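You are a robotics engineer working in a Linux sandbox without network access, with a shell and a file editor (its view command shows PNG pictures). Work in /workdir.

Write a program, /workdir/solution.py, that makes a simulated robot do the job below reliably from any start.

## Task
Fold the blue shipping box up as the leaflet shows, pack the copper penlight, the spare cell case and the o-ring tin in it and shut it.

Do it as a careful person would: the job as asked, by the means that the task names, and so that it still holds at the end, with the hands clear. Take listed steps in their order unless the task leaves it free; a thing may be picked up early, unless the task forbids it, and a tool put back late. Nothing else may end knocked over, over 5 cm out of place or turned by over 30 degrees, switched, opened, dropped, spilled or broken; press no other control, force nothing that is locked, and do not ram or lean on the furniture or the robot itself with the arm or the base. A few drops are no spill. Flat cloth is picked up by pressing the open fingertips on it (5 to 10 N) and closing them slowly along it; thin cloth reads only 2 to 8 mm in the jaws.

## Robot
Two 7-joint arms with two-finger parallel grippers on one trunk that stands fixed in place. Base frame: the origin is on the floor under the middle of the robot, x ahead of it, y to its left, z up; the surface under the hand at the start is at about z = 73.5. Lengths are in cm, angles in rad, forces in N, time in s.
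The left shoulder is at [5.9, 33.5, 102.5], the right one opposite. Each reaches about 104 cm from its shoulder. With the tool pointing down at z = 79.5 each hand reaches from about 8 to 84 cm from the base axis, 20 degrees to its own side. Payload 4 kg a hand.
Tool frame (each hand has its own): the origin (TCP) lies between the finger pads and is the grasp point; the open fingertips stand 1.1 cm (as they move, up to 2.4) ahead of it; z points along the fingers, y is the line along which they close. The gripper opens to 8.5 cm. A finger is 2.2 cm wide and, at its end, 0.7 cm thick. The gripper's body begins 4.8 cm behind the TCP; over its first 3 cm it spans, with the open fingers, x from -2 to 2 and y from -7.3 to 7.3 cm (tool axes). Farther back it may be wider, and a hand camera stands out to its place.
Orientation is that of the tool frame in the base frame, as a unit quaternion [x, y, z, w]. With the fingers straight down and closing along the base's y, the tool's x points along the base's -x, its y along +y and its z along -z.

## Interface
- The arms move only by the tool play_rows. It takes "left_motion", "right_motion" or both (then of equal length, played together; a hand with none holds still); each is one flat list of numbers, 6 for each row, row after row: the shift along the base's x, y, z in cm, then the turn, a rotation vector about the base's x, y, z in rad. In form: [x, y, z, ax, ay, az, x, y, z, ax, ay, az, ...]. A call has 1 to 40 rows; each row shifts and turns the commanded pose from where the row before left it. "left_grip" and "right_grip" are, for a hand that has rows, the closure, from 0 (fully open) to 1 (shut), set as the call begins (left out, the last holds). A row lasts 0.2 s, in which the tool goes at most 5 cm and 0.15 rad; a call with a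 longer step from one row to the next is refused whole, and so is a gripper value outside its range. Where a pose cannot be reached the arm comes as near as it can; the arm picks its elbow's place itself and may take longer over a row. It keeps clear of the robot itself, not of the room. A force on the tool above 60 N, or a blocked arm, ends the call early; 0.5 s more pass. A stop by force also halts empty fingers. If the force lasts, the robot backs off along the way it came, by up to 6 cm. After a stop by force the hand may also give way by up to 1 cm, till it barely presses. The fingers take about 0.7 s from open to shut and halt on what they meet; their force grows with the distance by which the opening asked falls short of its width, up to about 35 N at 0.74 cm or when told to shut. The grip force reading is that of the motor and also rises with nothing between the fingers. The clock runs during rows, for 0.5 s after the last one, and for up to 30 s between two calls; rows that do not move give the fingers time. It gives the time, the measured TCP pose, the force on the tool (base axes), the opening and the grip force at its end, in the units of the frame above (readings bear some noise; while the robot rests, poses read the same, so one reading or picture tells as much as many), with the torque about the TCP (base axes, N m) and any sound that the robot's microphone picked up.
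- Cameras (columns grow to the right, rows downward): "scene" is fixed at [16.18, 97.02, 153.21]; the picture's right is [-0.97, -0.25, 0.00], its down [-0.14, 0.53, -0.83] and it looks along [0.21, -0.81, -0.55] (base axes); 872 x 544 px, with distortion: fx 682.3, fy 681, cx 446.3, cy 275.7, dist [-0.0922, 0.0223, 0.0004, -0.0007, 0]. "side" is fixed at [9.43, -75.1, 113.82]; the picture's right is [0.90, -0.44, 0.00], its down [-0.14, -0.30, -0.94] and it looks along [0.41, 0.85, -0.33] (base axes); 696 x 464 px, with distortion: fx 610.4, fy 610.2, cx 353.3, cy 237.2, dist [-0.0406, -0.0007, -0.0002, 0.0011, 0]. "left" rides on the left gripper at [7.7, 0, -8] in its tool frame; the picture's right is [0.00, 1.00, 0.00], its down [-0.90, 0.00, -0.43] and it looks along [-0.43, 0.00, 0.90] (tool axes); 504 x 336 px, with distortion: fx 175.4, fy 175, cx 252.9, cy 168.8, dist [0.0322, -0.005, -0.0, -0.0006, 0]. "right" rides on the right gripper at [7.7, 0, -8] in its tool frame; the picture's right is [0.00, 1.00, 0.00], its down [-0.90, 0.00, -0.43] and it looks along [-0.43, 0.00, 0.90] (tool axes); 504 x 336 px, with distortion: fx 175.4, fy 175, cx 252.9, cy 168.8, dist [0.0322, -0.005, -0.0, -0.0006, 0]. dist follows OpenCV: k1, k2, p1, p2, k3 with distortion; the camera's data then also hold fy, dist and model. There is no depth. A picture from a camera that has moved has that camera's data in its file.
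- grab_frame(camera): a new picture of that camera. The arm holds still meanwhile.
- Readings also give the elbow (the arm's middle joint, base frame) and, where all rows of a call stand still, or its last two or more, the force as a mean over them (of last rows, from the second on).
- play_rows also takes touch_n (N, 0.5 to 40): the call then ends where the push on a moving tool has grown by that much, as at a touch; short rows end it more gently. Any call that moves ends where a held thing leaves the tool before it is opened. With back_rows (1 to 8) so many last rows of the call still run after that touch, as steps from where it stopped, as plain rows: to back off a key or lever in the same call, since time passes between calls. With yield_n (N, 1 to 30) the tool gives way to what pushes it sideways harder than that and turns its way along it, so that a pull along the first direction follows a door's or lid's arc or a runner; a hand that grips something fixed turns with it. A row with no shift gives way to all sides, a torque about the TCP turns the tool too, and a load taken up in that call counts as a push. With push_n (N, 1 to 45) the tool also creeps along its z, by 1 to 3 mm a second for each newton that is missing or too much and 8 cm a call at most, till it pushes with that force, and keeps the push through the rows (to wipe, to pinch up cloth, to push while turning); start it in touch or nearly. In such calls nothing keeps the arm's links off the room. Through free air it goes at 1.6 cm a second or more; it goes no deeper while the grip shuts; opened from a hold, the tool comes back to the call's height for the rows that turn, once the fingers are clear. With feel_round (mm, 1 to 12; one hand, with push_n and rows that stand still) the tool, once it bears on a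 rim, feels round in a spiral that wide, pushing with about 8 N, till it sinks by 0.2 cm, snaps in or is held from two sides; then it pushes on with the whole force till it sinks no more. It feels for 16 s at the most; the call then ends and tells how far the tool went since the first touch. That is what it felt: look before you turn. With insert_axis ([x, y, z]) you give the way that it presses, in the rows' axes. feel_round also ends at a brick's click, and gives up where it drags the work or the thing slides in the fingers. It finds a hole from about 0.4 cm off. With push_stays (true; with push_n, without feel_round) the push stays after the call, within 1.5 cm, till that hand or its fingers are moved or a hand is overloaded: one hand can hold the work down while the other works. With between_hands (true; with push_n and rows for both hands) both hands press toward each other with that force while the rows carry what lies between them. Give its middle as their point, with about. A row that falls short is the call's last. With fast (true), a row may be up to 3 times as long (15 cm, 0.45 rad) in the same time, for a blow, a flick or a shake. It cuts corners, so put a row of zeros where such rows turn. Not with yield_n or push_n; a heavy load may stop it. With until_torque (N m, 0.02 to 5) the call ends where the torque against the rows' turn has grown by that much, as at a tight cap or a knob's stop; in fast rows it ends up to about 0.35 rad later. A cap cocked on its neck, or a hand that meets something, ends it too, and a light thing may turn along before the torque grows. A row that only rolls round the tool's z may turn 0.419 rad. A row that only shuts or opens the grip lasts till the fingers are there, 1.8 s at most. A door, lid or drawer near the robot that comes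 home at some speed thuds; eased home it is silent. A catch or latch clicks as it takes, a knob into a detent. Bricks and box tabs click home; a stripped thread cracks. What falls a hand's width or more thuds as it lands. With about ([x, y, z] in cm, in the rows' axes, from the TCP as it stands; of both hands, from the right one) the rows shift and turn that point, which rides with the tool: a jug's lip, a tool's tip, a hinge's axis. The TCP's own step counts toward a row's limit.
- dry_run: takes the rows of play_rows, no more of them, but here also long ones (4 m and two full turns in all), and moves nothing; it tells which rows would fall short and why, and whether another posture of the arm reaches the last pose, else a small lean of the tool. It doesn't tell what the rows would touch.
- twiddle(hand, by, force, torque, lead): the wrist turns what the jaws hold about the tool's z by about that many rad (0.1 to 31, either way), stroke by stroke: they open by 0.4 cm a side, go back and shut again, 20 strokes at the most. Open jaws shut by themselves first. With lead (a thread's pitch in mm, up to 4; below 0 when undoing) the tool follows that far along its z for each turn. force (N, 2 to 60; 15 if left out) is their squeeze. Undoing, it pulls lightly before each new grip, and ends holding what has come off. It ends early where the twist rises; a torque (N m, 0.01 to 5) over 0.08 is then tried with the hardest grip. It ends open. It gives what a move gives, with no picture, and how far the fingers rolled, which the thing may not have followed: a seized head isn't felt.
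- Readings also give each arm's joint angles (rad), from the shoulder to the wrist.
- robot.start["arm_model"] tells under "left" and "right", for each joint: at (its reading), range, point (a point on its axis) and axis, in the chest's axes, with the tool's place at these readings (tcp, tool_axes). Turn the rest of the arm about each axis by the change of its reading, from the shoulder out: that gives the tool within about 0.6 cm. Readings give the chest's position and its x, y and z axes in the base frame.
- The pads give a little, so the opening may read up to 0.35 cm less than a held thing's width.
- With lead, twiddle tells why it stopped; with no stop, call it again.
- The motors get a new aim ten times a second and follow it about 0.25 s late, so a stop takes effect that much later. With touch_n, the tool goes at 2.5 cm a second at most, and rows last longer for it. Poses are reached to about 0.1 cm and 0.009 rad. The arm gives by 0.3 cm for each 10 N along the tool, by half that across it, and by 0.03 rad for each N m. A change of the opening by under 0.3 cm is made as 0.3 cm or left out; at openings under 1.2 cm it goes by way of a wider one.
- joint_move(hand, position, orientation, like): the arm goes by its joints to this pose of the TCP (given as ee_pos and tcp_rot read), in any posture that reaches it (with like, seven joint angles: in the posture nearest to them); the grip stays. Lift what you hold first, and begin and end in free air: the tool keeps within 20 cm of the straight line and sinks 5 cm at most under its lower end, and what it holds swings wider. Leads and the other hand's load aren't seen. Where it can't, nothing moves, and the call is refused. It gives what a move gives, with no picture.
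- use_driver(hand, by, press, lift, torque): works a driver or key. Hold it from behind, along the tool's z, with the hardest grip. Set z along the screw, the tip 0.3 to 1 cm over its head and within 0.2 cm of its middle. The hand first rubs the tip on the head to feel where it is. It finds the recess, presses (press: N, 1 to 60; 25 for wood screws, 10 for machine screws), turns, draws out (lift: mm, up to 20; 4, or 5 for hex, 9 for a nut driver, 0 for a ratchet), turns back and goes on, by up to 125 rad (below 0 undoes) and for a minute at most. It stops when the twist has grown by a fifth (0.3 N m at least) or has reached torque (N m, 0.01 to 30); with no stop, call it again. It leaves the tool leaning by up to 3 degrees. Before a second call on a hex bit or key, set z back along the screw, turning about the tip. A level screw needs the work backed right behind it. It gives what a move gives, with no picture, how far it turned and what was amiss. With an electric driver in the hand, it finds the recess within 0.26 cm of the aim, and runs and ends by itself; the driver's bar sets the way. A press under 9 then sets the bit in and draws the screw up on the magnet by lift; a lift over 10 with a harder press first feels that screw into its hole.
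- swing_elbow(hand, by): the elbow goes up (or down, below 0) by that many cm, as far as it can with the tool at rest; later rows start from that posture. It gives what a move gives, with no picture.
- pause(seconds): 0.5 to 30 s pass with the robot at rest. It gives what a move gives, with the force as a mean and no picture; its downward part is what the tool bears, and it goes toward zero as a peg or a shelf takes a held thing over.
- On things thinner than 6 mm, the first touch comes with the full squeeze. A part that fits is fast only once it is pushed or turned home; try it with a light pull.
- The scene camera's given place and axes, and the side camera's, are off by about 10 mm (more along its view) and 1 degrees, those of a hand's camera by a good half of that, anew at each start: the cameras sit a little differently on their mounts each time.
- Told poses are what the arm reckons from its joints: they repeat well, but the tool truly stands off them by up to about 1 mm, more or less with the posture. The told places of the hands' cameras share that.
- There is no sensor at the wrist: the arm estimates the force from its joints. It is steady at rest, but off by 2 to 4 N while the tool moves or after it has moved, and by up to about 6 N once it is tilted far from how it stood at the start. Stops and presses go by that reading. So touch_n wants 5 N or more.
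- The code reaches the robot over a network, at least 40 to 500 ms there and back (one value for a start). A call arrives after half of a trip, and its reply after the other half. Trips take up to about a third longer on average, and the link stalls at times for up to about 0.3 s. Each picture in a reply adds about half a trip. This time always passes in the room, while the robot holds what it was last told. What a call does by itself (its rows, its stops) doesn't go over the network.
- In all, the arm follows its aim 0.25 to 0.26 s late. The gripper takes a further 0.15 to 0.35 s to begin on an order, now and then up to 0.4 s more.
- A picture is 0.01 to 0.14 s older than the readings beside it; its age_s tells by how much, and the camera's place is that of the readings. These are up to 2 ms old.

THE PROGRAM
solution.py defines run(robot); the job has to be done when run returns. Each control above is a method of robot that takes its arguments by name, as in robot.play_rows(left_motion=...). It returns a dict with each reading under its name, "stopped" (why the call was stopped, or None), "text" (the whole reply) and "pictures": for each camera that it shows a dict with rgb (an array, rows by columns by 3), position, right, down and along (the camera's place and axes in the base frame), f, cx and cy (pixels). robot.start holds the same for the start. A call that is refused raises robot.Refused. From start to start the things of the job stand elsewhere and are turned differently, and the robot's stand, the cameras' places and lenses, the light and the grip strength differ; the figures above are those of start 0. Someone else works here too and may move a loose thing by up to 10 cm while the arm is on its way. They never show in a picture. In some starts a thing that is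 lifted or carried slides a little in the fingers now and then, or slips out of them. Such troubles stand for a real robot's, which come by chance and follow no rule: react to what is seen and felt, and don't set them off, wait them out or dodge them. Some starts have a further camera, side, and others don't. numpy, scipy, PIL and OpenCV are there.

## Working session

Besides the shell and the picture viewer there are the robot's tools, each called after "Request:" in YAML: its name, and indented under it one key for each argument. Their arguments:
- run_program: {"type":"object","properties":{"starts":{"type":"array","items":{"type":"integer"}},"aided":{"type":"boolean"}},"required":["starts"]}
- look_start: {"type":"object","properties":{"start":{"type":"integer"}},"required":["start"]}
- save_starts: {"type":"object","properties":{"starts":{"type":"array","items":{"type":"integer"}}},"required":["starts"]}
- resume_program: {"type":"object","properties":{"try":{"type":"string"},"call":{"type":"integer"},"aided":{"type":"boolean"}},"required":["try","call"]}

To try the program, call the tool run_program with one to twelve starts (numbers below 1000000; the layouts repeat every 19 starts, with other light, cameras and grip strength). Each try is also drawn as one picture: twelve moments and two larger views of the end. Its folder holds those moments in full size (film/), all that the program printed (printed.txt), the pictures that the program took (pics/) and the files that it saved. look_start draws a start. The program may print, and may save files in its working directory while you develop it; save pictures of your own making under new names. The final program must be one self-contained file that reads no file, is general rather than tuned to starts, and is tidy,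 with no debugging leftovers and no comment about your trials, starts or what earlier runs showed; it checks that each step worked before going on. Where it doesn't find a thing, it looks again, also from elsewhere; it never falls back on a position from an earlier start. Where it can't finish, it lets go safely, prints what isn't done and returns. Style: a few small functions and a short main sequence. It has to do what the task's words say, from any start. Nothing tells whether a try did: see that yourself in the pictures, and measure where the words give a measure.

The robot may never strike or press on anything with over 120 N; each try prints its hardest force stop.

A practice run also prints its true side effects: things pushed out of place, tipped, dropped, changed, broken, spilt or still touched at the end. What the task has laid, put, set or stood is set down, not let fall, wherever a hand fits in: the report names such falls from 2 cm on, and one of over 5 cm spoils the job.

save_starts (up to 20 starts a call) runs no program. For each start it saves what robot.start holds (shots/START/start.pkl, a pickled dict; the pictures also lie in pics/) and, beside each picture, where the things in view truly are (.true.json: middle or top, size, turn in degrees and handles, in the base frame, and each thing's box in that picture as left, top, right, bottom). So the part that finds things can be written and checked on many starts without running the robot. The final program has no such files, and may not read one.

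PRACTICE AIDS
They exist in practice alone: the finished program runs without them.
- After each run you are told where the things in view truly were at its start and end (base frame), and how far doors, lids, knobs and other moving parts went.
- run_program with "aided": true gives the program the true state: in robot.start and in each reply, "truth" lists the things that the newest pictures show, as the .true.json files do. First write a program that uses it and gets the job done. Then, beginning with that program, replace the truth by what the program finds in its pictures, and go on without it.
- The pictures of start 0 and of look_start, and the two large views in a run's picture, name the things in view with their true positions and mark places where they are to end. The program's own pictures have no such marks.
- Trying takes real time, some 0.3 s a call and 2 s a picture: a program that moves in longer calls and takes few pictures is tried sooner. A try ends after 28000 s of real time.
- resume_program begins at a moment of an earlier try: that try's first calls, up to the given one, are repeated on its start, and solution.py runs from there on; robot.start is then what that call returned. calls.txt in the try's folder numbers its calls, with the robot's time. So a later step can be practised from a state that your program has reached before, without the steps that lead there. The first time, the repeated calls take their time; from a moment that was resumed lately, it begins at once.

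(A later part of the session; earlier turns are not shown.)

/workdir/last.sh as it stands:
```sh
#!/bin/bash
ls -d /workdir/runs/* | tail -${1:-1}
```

Request:
resume_program:
  try: "061_start47"
  call: 165
  aided: true

```text
start 47: the program ran to its end; ended at 501 s after 42 calls; force stops 0; side effects: none; picture: runs/068_start47/film.png
truly, at the start (base frame, cm): blue shipping box middle [48.8, 2.3, 73.6], turned -72.0 degrees; copper penlight middle [53.4, 26.4, 74.5], turned -86.0 degrees; blue shipping box inside top [49.0, 2.3, 73.8], turned -72.0 degrees; spare cell case middle [64.1, -13.1, 74.4], turned 112.0 degrees; o-ring tin middle [50.8, -17.8, 74.4], turned 174.0 degrees; blue shipping box left back ear middle [53.4, 15.8, 73.6], turned to 0.0 degrees (shut 90.0, open 0.0); blue shipping box left side middle [45.3, 13.3, 73.6], turned to 0.0 degrees (shut 90.0, open 0.0); blue shipping box right side middle [52.3, -8.8, 73.6], turned to 0.0 degrees (shut 90.0, open 0.0); blue shipping box right front ear middle [44.0, -11.4, 73.6], turned to -0.0 degrees (shut 90.0, open 0.0); blue shipping box left lid wing middle [61.7, 17.4, 73.6], turned to 0.0 degrees (shut 90.0, open 0.0); pack cell middle [47.6, 40.8, 77.1], turned -90.0 degrees; pack cell middle [43.4, 40.8, 77.1], turned -90.0 degrees; blue shipping box right back ear middle [60.4, -6.1, 73.6], turned to 0.0 degrees (shut 90.0, open 0.0); ribbed parts rest middle [55.0, -31.5, 74.1], turned -90.0 degrees; blue shipping box left front ear middle [36.9, 10.6, 73.6], turned to -0.0 degrees (shut 90.0, open 0.0); yellow fuse middle [60.5, 39.5, 75.6], turned -90.0 degrees
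truly, at the end (base frame, cm): blue shipping box middle [47.5, -6.0, 73.7], turned -1.0 degrees; copper penlight middle [69.9, 26.4, 74.5], turned -130.0 degrees; blue shipping box inside top [47.5, -5.8, 73.8], turned -1.0 degrees; spare cell case middle [70.3, -18.5, 74.4], turned 127.0 degrees; o-ring tin middle [60.4, -21.2, 74.4], turned -140.0 degrees; blue shipping box wall top middle [47.5, -11.8, 78.5], turned to 88.7 degrees (shut 90.0, open 0.0); blue shipping box inner wall middle [47.5, -11.5, 76.1], turned to 90.5 degrees (shut 90.0, open 0.0); blue shipping box front wall middle [47.5, -12.2, 76.1], turned to 89.4 degrees (shut 90.0, open 0.0); blue shipping box right front ear middle [53.7, -11.9, 76.1], turned to 89.6 degrees (shut 90.0, open 0.0); blue shipping box left front ear middle [41.2, -11.8, 76.1], turned to 89.6 degrees (shut 90.0, open 0.0); blue shipping box lid flap middle [47.8, 18.2, 73.6], turned to 0.0 degrees (shut 90.0, open 0.0); blue shipping box right side middle [56.7, -6.1, 76.1], turned to 89.4 degrees (shut 90.0, open 0.0); blue shipping box left side middle [38.4, -5.9, 76.1], turned to 89.3 degrees (shut 90.0, open 0.0); blue shipping box lid middle [47.7, 10.6, 73.7], turned to -0.0 degrees (shut 90.0, open 0.0); blue shipping box right back ear middle [54.1, 0.0, 76.1], turned to 85.5 degrees (shut 90.0, open 0.0); blue shipping box left back ear middle [41.1, 0.1, 76.1], turned to 85.6 degrees (shut 90.0, open 0.0)
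truly, parts that move: blue shipping box left back ear turns from 90 (shut) to 0 (open) degrees: 0 at the start, 0 to 85.9 on the way, 85.6 at the end; blue shipping box left side turns from 90 (shut) to 0 (open) degrees: 0 at the start, 0 to 90.2 on the way, 89.3 at the end; blue shipping box right side turns from 90 (shut) to 0 (open) degrees: 0 at the start, 0 to 90.2 on the way, 89.4 at the end; blue shipping box right front ear turns from 90 (shut) to 0 (open) degrees: -0 at the start, -0 to 103.4 on the way, 89.6 at the end; blue shipping box left lid wing turns from 90 (shut) to 0 (open) degrees: 0 at the start, 0 to 0.5 on the way, 0.5 at the end; blue shipping box right back ear turns from 90 (shut) to 0 (open) degrees: 0 at the start, 0 to 85.7 on the way, 85.5 at the end; blue shipping box left front ear turns from 90 (shut) to 0 (open) degrees: -0 at the start, -0 to 103.1 on the way, 89.6 at the end; blue shipping box inner wall turns from 90 (shut) to 0 (open) degrees: 67.1 at the start, 67.1 to 137.5 on the way, 90.5 at the end
```

```bash
cd /workdir; grep '^T\|PRINT\|seat' $(./last.sh)/log.txt | cut -c1-150
```

```text
T [90.6, 35.9, 129.9] tab x -4.53 z 0.62 grip 14.0 1.52 F [ 6.94  5.08 33.9 ] 
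T [89.5, 70.8, 104.8] tab x -5.14 z 0.19 grip 3.5 1.28 F [ 9.76  3.61 27.2 ] 
T [89.9, 72.4, 107.8] tab x -5.54 z 0.15 grip 11.7 1.04 F [ 9.76  3.41 25.8 ] 
T [89.4, 81.9, 97.1] tab x -5.41 z 0.05 grip 0.8 1.28 F [ 5.68  1.37 23.2 ] click, click
T [89.5, 81.9, 97.2] tab x -5.42 z 0.05 grip 0.0 1.24 F [ 1.08  1.31 -0.2 ] click, click
T [89.7, 81.3, 99.2] tab x -5.54 z 0.05 grip 18.6 0.96 F [ 1.08  1.31 -0.3 ] click, click
T [89.6, 81.2, 99.2] tab x -5.53 z 0.06 grip 18.6 0.96 F [ 1.28  1.32 -0.3 ] click, click
[203] 498s seat_tabs f:-5.58,0.00,4.96 F -5,3,43 w0.0 e10 | TOP=90 IW=90
[204] 499s seat_tabs f:-5.70,0.45,11.24 F -0,-1,0 w0.0 e10 | 
```

```bash
cd /workdir && cat src/[a-y]_*.py > solution.py && wc -l solution.py && cat src/a_*.py src/b_*.py
```

```text
1124 solution.py
"""Fold a flat mailer box, pack three things in it and shut it.

Lengths are in cm and angles in degrees. The work frame lies on the table under the
middle of the box's floor: x points to the lid, y to the robot's side of the box, z up.
"""
import re
from collections import namedtuple
from contextlib import suppress
from functools import partial
from itertools import product

import cv2
import numpy as np
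from scipy import ndimage
from scipy.optimize import fmin, least_squares
from scipy.spatial.transform import Rotation

TABLE = 73.5
CARD = 0.3
FINGER = 1.1
HAND = 33
REACH = 25.5, 70.5
GRIP_HEIGHT = 0.6
CARRY_HEIGHT = 6.8
SHIFT = 5
NEAR, FAR = 1, -1
LOCKED_WALL = {'front': 89.5, 'top': 89.5, 'inner': 89.5}


class Failed(Exception):
    """A step did not work."""


def cos(angle):
    return np.cos(np.radians(angle))


def sin(angle):
    return np.sin(np.radians(angle))


def wrap(angle, span=360):
    return (angle + span / 2) % span - span / 2


def unit(vector):
    return vector / np.linalg.norm(vector)


def turn(vector):
    return Rotation.from_rotvec(vector, degrees=True).as_matrix()


def axes(heading, mirror=1):
    return turn([0, 0, heading]) * [1, mirror, 1]


# ---------------------------------------------------------------- the card

def panel(parent, hinge, outward, corners):
    """A panel's parent, its hinge and points round its rim on the flat blank."""
    ring = np.array(corners + corners[:1], float)
    rim = np.vstack([np.linspace(a, b, int(np.linalg.norm(b - a) / 0.5) + 1, endpoint=False)
                     for a, b in zip(ring, ring[1:])])
    points = np.vstack([np.c_[rim, np.full(len(rim), z)] for z in (0, CARD)])
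    return parent, np.array([*hinge, CARD / 2]), np.array([outward[1], -outward[0], 0]), points


def make_panels():
    def both(*half):
        return [*half, *[(x, -y) for x, y in reversed(half)]]

    panels = {
        'floor': panel(None, (0, 0), (1, 0), both((-6.15, 9.15), (6.15, 9.15))),
        'front': panel('floor', (-6.15, 0), (-1, 0), both((-6.15, 9.2), (-10.95, 9.2))),
        'top': panel('front', (-10.95, 0), (-1, 0), both((-10.95, 8.85), (-11.61, 8.85))),
        'inner': panel('top', (-11.61, 0), (-1, 0), both((-11.61, 8.85), (-16.33, 8.65))),
        'back': panel('floor', (6.15, 0), (1, 0), both((6.15, 9.2), (10.95, 9.2))),
        'lid': panel('back', (10.95, 0), (1, 0), both((10.95, 8.7), (22.27, 8.7))),
        'flap': panel('lid', (22.27, 0), (1, 0), both((22.27, 8.2), (26.27, 7.1)))}
    for s in (NEAR, FAR):
        def half(*corners):
            return [(x, s * y) for x, y in corners]

        panels['side', s] = panel('floor', (0, s * 9.15), (0, s), half((-5.83, 9.15), (-5.83, 14), (5.83, 14), (5.83, 9.15)))
        panels['tab', s] = panel('inner', (-16.33, 0), (-1, 0), half((-16.3, 3.3), (-16.6, 3.3), (-16.6, 6.8), (-16.3, 6.8)))
        panels['wing', s] = panel('lid', (0, s * 8.68), (0, s), half(
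            (11.6, 8.68), (12.2, 10.1), (13.3, 11.3), (14.6, 12.15), (16.1, 12.7), (19.9, 12.7), (21.5, 8.68)))
        for e, end in ((-1, 11.7), (1, 11.25)):
            panels['ear', s, e] = panel(('side', s), (e * 5.83, 0), (e, 0), half(
                (e * 5.83, 9.4), (e * 5.83, 13.8), (e * (end - 2), 13.8), (e * end, 12.8), (e * end, 9.4)))
    return panels


PANELS = make_panels()


def standing(panels):
    return [points for points in panels if points[:, 2].max() > TABLE + 1]


def card_points(pose, angles, mirror=1):
    """The rim points of each panel in the base frame; pose is x, y and heading."""
    frames, out = {None: (axes(pose[2], mirror), np.array([*pose[:2], TABLE]))}, []
    for name, (parent, hinge, axis, points) in PANELS.items():
        R, t = frames[parent]
        folded = R @ turn(axis * angles.get(name, 0))
        frames[name] = folded, t + (R - folded) @ hinge
        out.append(points @ folded.T + frames[name][1])
    return out


# ---------------------------------------------------------------- pictures

FINE = 3


class View:
    """A picture with its camera; mount is that camera's shared correction (shift, turn)."""

    def __init__(self, picture, mount, hands=()):
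        self.data, self.mount = picture, mount
        self.axes = np.array([picture[key] for key in ('right', 'down', 'along')])
        rgb = picture['rgb'].astype(np.float32)
        grey = rgb[(np.ptp(rgb, axis=2) < 0.22 * rgb.max(2)) & (rgb.min(2) > 60) & (rgb.max(2) < 250)]
        cast = np.median(grey / grey[:, 1:2], axis=0) if len(grey) > 500 else 1
        self.rgb = rgb / cast
        self.blue, self.known, self.distance = self.segment()
        self.known &= self.draw((finger, 1) for finger in hands) == 0

    def segment(self):
        """Where the card is, where no finger hides it, and the signed distance to its edge."""
        r, g, b = cv2.split(cv2.GaussianBlur(self.rgb, (0, 0), 0.8))
        core = cv2.erode(((b > 1.45 * r + 3) & (g > 1.15 * r)).astype(np.float32), np.ones((3, 3)))
        weight = cv2.GaussianBlur(core, (0, 0), 2)
        level = cv2.GaussianBlur(core * (b - r), (0, 0), 2) / (weight + 1e-6)
        share = np.where(weight > 0.01, (b - r) / (level + 1e-6), 0)
        fine = cv2.resize(np.maximum(share, core * 0.6), None, fx=FINE, fy=FINE) > 0.5
        inside, outside = (cv2.distanceTransform(m.astype(np.uint8), cv2.DIST_L2, 5) for m in (fine, ~fine))
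        distance = cv2.GaussianBlur(np.where(fine, 0.5 - inside, outside - 0.5), (0, 0), 1.5) / FINE
        shade = np.median(g[core > 0]) if core.sum() > 2000 else 0.5 * np.median(g)
        dark = (g < 0.8 * shade) & (np.maximum(g, b) < 1.35 * r + 3) & (r < 1.7 * b + 3)
        dark = cv2.dilate(cv2.erode(dark.astype(np.uint8), np.ones((4, 4))), np.ones((11, 11)))
        return fine[1::FINE, 1::FINE], dark == 0, distance

    def project(self, points):
        q = ((points - self.data['position']) @ self.axes.T - self.mount[:3]) @ turn(self.mount[3:])
        x, y = np.moveaxis(q[..., :2] / np.maximum(q[..., 2:], 0.2), -1, 0)
        k1, k2, p1, p2, k3 = self.data.get('dist', np.zeros(5))
        r = np.minimum(x * x + y * y, 3.2)
        gain = 1 + r * (k1 + r * (k2 + r * k3)) + np.clip(2 * (p1 * y + p2 * x), -0.01, 0.01)
        return np.stack([self.data['f'] * (x * gain + p2 * r) + self.data['cx'],
                         self.data.get('fy', self.data['f']) * (y * gain + p1 * r) + self.data['cy']], -1)

    def draw(self, layers, scale=1):
        """A mask painted with convex bodies, each with its value."""
        mask = np.zeros(np.multiply(self.blue.shape, scale), np.uint8)
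        for points, value in layers:
            pixels = ((self.project(points) + 0.5) * scale - 0.5) * 8
            cv2.fillConvexPoly(mask, cv2.convexHull(pixels.round().astype(np.int32)), value, shift=3)
        return mask

    def slant(self, spot):
        """How far off a place on the table lies, in heights of the camera."""
        x, y, z = self.data['position']
        return np.hypot(x - spot[0], y - spot[1]) / (z - TABLE)

    def depth(self, points):
        return np.square(points - self.data['position']).sum(1).mean()

    def facing(self, points):
        """Which of a panel's points belong to the face that is turned to the camera."""
        under, top = map(self.depth, np.split(points, 2))
        return np.repeat([under < top, under >= top], len(points) // 2)

    def faces(self, panels, scale=1):
        """Where the card should look blue: on its faces, but not on its cut edges."""
        panels = sorted(panels, key=self.depth, reverse=True)
        layers = [(points[self.facing(points)], 1) for points in panels]
        for points in standing(panels):
            layers += [(points, 0), (points[self.facing(points)], 1)]
        return self.draw(layers, scale)

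    def outline(self, panels):
        """Which of the panels' points lie in sight on the outline of the blue."""
        pixels = self.project(np.vstack(panels))
        solid = cv2.morphologyEx(self.faces(panels, FINE), cv2.MORPH_OPEN, disc(5))
        solid = cv2.morphologyEx(solid, cv2.MORPH_CLOSE, disc(8))
        rim = sample(cv2.morphologyEx(solid, cv2.MORPH_GRADIENT, disc(2)), pixels, FINE) > 0.5
        return rim & np.concatenate(list(map(self.facing, panels))) & (sample(self.known[3:-3, 3:-3], pixels - 3) > 0.9)

    def misses(self, points):
        return sample(self.distance, self.project(points), FINE, 'nearest')

    def match(self, panels):
        """How many more blue pixels than other pixels the panels' faces cover."""
        covered = self.blue[(self.faces(panels, FINE)[1::FINE, 1::FINE] > 0) & self.known]
        return 2 * np.count_nonzero(covered) - covered.size


def disc(radius):
    return cv2.getStructuringElement(cv2.MORPH_ELLIPSE, (2 * radius + 1,) * 2)


def sample(image, pixels, scale=1, mode='constant'):
    where = np.moveaxis((pixels[..., ::-1] + 0.5) * scale - 0.5, -1, 0)
    return ndimage.map_coordinates(image, where, float, order=1, mode=mode)


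def fit_outline(views, shape, start, spread):
    """Fit shape(values) to the card's edge in the views; gives the values and the share of edge met."""
    values = start = np.array(start, float)
    for reach in (8, 3, 1, 0.7):
        chosen = [view.outline(shape(values)) for view in views]

        def misses(trial):
            points = np.vstack(shape(trial))
            return np.concatenate([view.misses(points[c]) for view, c in zip(views, chosen)])

        values = least_squares(lambda v: np.r_[reach * np.arctan(misses(v) / reach), (v - start) / spread], values,
                               x_scale=spread, ftol=1e-4, max_nfev=15).x
    met = np.abs(misses(values)) < 1.5
    return values, met.sum() / max(met.size, 40)
```

```bash
cd /workdir && cat src/c_*.py src/d_*.py
```

```text
# ---------------------------------------------------------------- the arms

def tip(width):
    """How far the fingertips stand ahead of the TCP."""
    return np.sqrt(5.75 ** 2 - (width / 2 - 0.57) ** 2) - 3.3


def P(x, y, z, camera, lean=(0, 0), edge=(0, 0)):
    """A fingertip pose: its place, the hand camera's bearing, the hand's lean along x and y,
    and which point of the fingertips, from their middle, is at that place."""
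    return np.array([x, y, z, camera, *lean, *edge], float)


def at_height(pose, z):
    return np.r_[pose[:2], z, pose[3:]]


class Arm:
    def __init__(self, rig, name):
        self.rig, self.name = rig, name
        self.side = 1 if name == 'left' else -1
        self.shoulder = np.array([5.9, 33.5 * self.side, 102.5])
        self.width, self.order, self.mount = self.read('width'), {}, np.zeros(6)
        self.aim, self.at = self.measured(), None

    def read(self, key):
        return np.array(self.rig.reply[f'{self.name}_{key}'])

    def measured(self):
        return self.read('ee_pos'), Rotation.from_quat(self.read('tcp_rot'))

    def force(self):
        return self.read('wrist_force') @ self.rig.axes

    def reaches(self, spots):
        """Whether the upright hand can work at places given in the base frame."""
        distance = np.linalg.norm(np.asarray(spots)[..., :2] - self.shoulder[:2], axis=-1)
        return (distance > REACH[0]) & (distance < REACH[1] - 2)

    def elbow_out(self):
        """How far the elbow stands outside the upright plane through shoulder and hand."""
        return (self.read('elbow') - self.shoulder) @ unit(np.cross([0, 0, self.side], self.aim[0] - self.shoulder))

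    def middle(self):
        """The camera's bearing with the wrist in the middle of its range."""
        return wrap(self.rig.mirror * (-35 * self.side - self.rig.pose[2]) + 90) - 90

    def to_base(self, pose):
        """The TCP's place and rotation; the hand leans further where that keeps the wrist in reach."""
        point, frame = self.rig.to_base(pose[:3]), self.rig.axes @ turn([-pose[5], pose[4], 0])
        wrist = point + HAND * frame[:, 2] - self.shoulder
        missing = np.clip(np.linalg.norm(wrist), *REACH) * unit(wrist) - wrist
        frame = turn(np.degrees(np.cross(frame[:, 2], missing) / HAND)) @ frame
        x, z = frame @ [cos(pose[3]), sin(pose[3]), 0], -frame[:, 2]
        return point + frame @ [-pose[6], -pose[7], tip(self.width)], Rotation.from_matrix(np.c_[x, np.cross(z, x), z])

    def to_work(self, place, rotation):
        up = rotation.apply([0, 0, -1]) @ self.rig.axes
        lean = up[:2] / (np.hypot(*up[:2]) + 1e-9) * np.degrees(np.arccos(min(up[2], 1)))
        x, y, _ = turn([lean[1], -lean[0], 0]) @ (rotation.apply([1, 0, 0]) @ self.rig.axes)
        point = self.rig.to_work(place + rotation.apply([0, 0, tip(self.width)]))
        return self.in_range(P(*point, np.degrees(np.arctan2(y, x)), lean))

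    def in_range(self, pose):
        return np.r_[pose[:3], self.middle() + wrap(pose[3] - self.middle()), pose[4:]]

    def plan(self, path, step=3.4):
        """TCP poses, one to a row, along a path of fingertip poses."""
        poses = []
        for goal in map(self.in_range, path):
            for count in range(int(np.linalg.norm((goal - self.at)[:3]) / step) + 2, 300):
                leg = [self.to_base(pose) for pose in np.linspace(self.at, goal, count)]
                shifts, turns = np.linalg.norm(np.reshape(differences(leg), (-1, 2, 3)), axis=2).T
                if shifts.max() < 3.4 and turns.max() < 0.13:
                    break
            poses += leg[1:]
            self.at = goal
        return poses

    def set_fingers(self, width, grip=None):
        """With the next move the fingers go to a width, or squeeze a thing of that width with grip 1."""
        self.width, self.order = width, {f'{self.name}_grip': grip or float(np.clip(1 - width / 8.5, 0, 1))}

    def move(self, *path, width=None, grip=None, **how):
        if width is not None:
            self.set_fingers(width, grip)
        self.rig.move({self: path or [self.at]}, **how)

    def approach(self, *path, **how):
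        """Move through free air and note the arm's sag, which the next move takes out."""
        self.move(*path, wait=1, **how)
        self.aim = self.measured()

    def raised(self, height):
        return at_height(self.at, max(height, self.at[2]))

    def fingers(self):
        """Blocks round the two fingers."""
        (place, rotation), half = self.measured(), self.read('width') / 2
        return [place + rotation.apply([(x, side * (half + y), tip(2 * half) + z) for x in (-1.6, 1.6)
                                        for y in (-0.5, 1.6) for z in (0.4, -4)]) for side in (1, -1)]


def differences(poses):
    return [np.r_[q - p, (b * a.inv()).as_rotvec()] for (p, a), (q, b) in zip(poses, poses[1:])]


class Rig:
    """The robot, the work frame and what is known of the card."""

    def __init__(self, robot):
        self.robot, self.reply, self.heard = robot, robot.start, ''
        self.arms = [Arm(self, 'left'), Arm(self, 'right')]
        self.angles, self.places, self.free = {}, {}, None

    def set_frame(self, pose, mirror=None):
        self.pose, self.mirror = np.array(pose, float), mirror or self.mirror
        self.axes = axes(pose[2], self.mirror)
        self.back, self.front = self.arms[::self.mirror]
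        for arm in self.arms:
            arm.at = arm.to_work(*arm.aim)

    def to_base(self, point):
        return point @ self.axes.T + [*self.pose[:2], TABLE]

    def to_work(self, point):
        return (point - np.array([*self.pose[:2], TABLE])) @ self.axes

    def above(self, spot, height, camera):
        """An upright pose over a place given in the base frame."""
        return P(*self.to_work(np.r_[spot[:2], 0])[:2], height, camera)

    def ahead(self):
        """The bearing that points away from the robot."""
        return -self.mirror * self.pose[2]

    def locked(self):
        return 'click' in self.heard

    def offset(self):
        """The x of the card's middle, which shifts when the front wall is rolled in."""
        return 4.85 + SHIFT * self.locked()

    def middle(self):
        return self.to_base(np.array([self.offset(), 0, 0]))[:2]

    def other(self, arm):
        return self.arms[arm is self.arms[0]]

    def note(self, reply):
        self.reply = reply
        self.heard += str(reply.get('heard') or '')

    def play(self, plans, **options):
        """Send the arms through their TCP poses; raises Failed where an arm is held up."""
        row, count, moving = 0, max(map(len, plans.values())), list(plans)
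        plans = {arm: plans.get(arm, [arm.aim]) for arm in self.arms}
        while row < count:
            motions = {}
            for arm, poses in plans.items():
                poses = [arm.aim] + (poses + poses[-1:] * count)[row:min(row + 40, count)]
                if arm in moving or poses[-1] is not arm.aim:
                    motions |= {f'{arm.name}_motion': np.ravel(differences(poses)).tolist(), **arm.order}
                    arm.order = {}
                arm.aim = poses[-1]
            self.note(self.robot.play_rows(**motions, **options))
            stopped = self.reply['stopped'] or next((key for key in self.reply if 'out of reach' in key), '')
            row += 40
            if stopped:
                for arm in self.arms:
                    arm.aim = arm.measured()
                if 'left the tool' not in stopped:
                    self.set_frame(self.pose)
                    raise Failed(stopped)
                done = re.search(r'row (\d+)', stopped)
                row = min(row - 41 + int(done[1]) if done else row, count - 1)

    def move(self, paths, step=3.4, wait=0, **options):
        plans = {arm: arm.plan(path, step) for arm, path in paths.items()}
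        self.play({arm: poses + poses[-1:] * wait for arm, poses in plans.items()}, **options)

    def card(self, pose=None, changes=()):
        return card_points(self.pose if pose is None else pose, {**self.angles, **dict(changes)}, self.mirror)

    def place_arm(self, arm, pose):
        """Go to a pose by the joints, into a posture with the elbow out and the wrist free."""
        arm.at = arm.in_range(pose)
        place, rotation = arm.to_base(arm.at)
        roll = np.radians(arm.middle() - arm.at[3]) * arm.side * self.mirror
        with suppress(self.robot.Refused):
            self.note(self.robot.joint_move(hand=arm.name, position=place.tolist(), orientation=rotation.as_quat().tolist(),
                                            like=[-0.2, 0.5, -0.8, 1.45, 0.35, 1.35, float(roll)]))
        for each in self.arms:
            each.aim = each.measured()
        self.set_frame(self.pose)

    def hover(self, goals, height):
        """Bring free hands to a height over their goals. Wrists roll by the joints, as rows would swing the elbows."""
        for arm, goal in goals.items():
            if abs(arm.in_range(goal)[3] - arm.at[3]) > 35 or not 2 < arm.elbow_out() < 22:
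                if arm.at[2] < 19:
                    arm.move(arm.raised(20))
                self.place_arm(arm, P(*arm.at[:3], goal[3]))
        self.move({arm: [arm.raised(height), at_height(goal, height)] for arm, goal in goals.items()})

    def look(self, *arms):
        return [View(self.robot.grab_frame(camera=arm.name)['pictures'][arm.name], arm.mount, arm.fingers())
                for arm in arms or self.arms]


# ---------------------------------------------------------------- finding things

CELL = 0.25
GRID = np.stack(np.meshgrid(np.arange(5, 90, CELL), np.arange(-60, 60, CELL), indexing='ij'), -1)

Thing = namedtuple('Thing', 'name length width hues saturation patch slot')
THINGS = (Thing('copper penlight', 9.4, 2.3, (5, 27), 0.5, (9.4, 2.0, 1.0), (3.25, 2.0)),
          Thing('spare cell case', 7.2, 4.0, (105, 170), 0.28, (7.4, 4.3, 1.4), (-1.1, 3.4)),
          Thing('o-ring tin', 4.9, 4.9, (42, 66), 0.35, (3.7, 3.7, 1.8), (-0.2, -4.9)))


def from_above(view, image, height=0):
    """An image of the view as it lies on the grid, on a level plane at some height."""
    pixels = view.project(np.dstack([GRID, np.full(GRID.shape[:2], TABLE + height)]))
    return cv2.remap(image.astype(np.float32), pixels.astype(np.float32), None, cv2.INTER_LINEAR)


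def vote(views, test, height=0):
    """For each grid cell, the share of the views of it in which it passes a test."""
    total = sum(from_above(view, np.dstack([test(view) & view.known, view.known]), height) for view in views)
    return total[..., 0] / np.maximum(total[..., 1], 1)


def footprint(bodies):
    mask = np.zeros(GRID.shape[:2], np.uint8)
    for points in bodies:
        cells = ((points[:, :2] - GRID[0, 0]) / CELL)[:, ::-1].round().astype(np.int32)
        cv2.fillConvexPoly(mask, cv2.convexHull(cells), 1)
    return mask > 0


def clearance(free):
    return cv2.distanceTransform(free.astype(np.uint8), cv2.DIST_L2, 5) * CELL


def bridged(mask, radius):
    """The mask with its narrow gaps filled."""
    return clearance(clearance(~mask) < radius) >= radius


def contours(mask):
    return cv2.findContours(mask.astype(np.uint8), cv2.RETR_EXTERNAL, cv2.CHAIN_APPROX_NONE)[0]


def thing_points(thing, place):
    """The corners of a thing's outline, or points round it where it is round."""
    ring = np.arange(0, 360, 45)
    corners = np.c_[cos(ring), sin(ring)].round(6 if thing.length == thing.width else 0) * [thing.length / 2, thing.width / 2]
    return corners @ axes(place[2])[:2, :2].T + place[:2]


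def plain(view):
    """Pixels of the bare grey table."""
    rgb = cv2.GaussianBlur(view.rgb, (0, 0), 1.2) + 5
    slope = np.hypot(*np.gradient(np.log(rgb.mean(2))))
    return (np.ptp(rgb, axis=2) < 0.14 * rgb.max(2)) & (slope < 0.025)


def coloured(hues, least, view):
    """Pixels of a colour, with labels and glints amid them filled in."""
    hue, saturation, value = cv2.split(cv2.cvtColor(cv2.GaussianBlur(view.rgb, (0, 0), 0.7), cv2.COLOR_RGB2HSV))
    mask = (hue > hues[0]) & (hue < hues[1]) & (saturation > least) & (value > 30)
    mask = cv2.morphologyEx((mask & view.known).astype(np.uint8), cv2.MORPH_CLOSE, np.ones((5, 5)))
    for contour in contours(mask):
        if cv2.contourArea(contour) < 20000:
            cv2.fillConvexPoly(mask, cv2.convexHull(contour), 1)
    return mask > 0


def find_thing(views, thing, tolerance=0.25):
    """The thing's x, y and bearing from the patch of its colour that is nearest to it in size."""
    warm = vote(views, lambda view: view.rgb[..., 0] > 1.2 * view.rgb[..., 2])
    vivid, pale = (vote(views, partial(coloured, thing.hues, share * thing.saturation), thing.patch[2]) > 0.45
                   for share in (1, 0.6))
    found = []
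    for contour in contours(vivid) + contours(pale) + contours(bridged(vivid, 2.6)):
        points = GRID[contour[:, 0, 1], contour[:, 0, 0]].astype(np.float32)
        centre, size, bearing = cv2.minAreaRect(points)
        misfit = np.abs(np.sort(size)[::-1] + CELL - thing.patch[:2]).sum() / sum(thing.patch[:2])
        if misfit < tolerance:
            ring = np.abs(clearance(~footprint([points])) - 2) < 0.7
            found.append((misfit + warm[ring].mean() / 2, *centre, bearing + 90 * (size[0] < size[1])))
    return np.array(min(found)[1:]) if found and min(found)[0] < 0.35 else None


def search_blank(views):
    """The flat blank's rough pose, wherever it lies on the table."""
    seen = vote(views, lambda view: view.blue) - vote(views, lambda view: ~view.blue)
    centre, found = np.array(GRID.shape[:2]) // 2, []
    for heading in range(0, 360, 4):
        card = footprint(card_points([*GRID[tuple(centre)], heading], {}))
        pattern = 2.0 * card - (clearance(~card) < 1.5)
        score = cv2.filter2D(seen[::2, ::2], -1, pattern[::2, ::2], borderType=cv2.BORDER_CONSTANT)
        found.append((score.max(), *GRID[::2, ::2].reshape(-1, 2)[score.argmax()], heading))
    return np.array(max(found)[1:])


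def free_table(views, bodies):
    """The stretch of bare table on which the bodies lie, with their own places counted as bare."""
    share = np.maximum(vote(views, plain), clearance(~footprint(bodies)) < 2)
    taken = ndimage.binary_propagation(ndimage.binary_opening(share < 0.4), mask=share < 0.9)
    labels = ndimage.label(~bridged(taken, 4))[0]
    return labels == np.median(labels[footprint(bodies[:1])])
```

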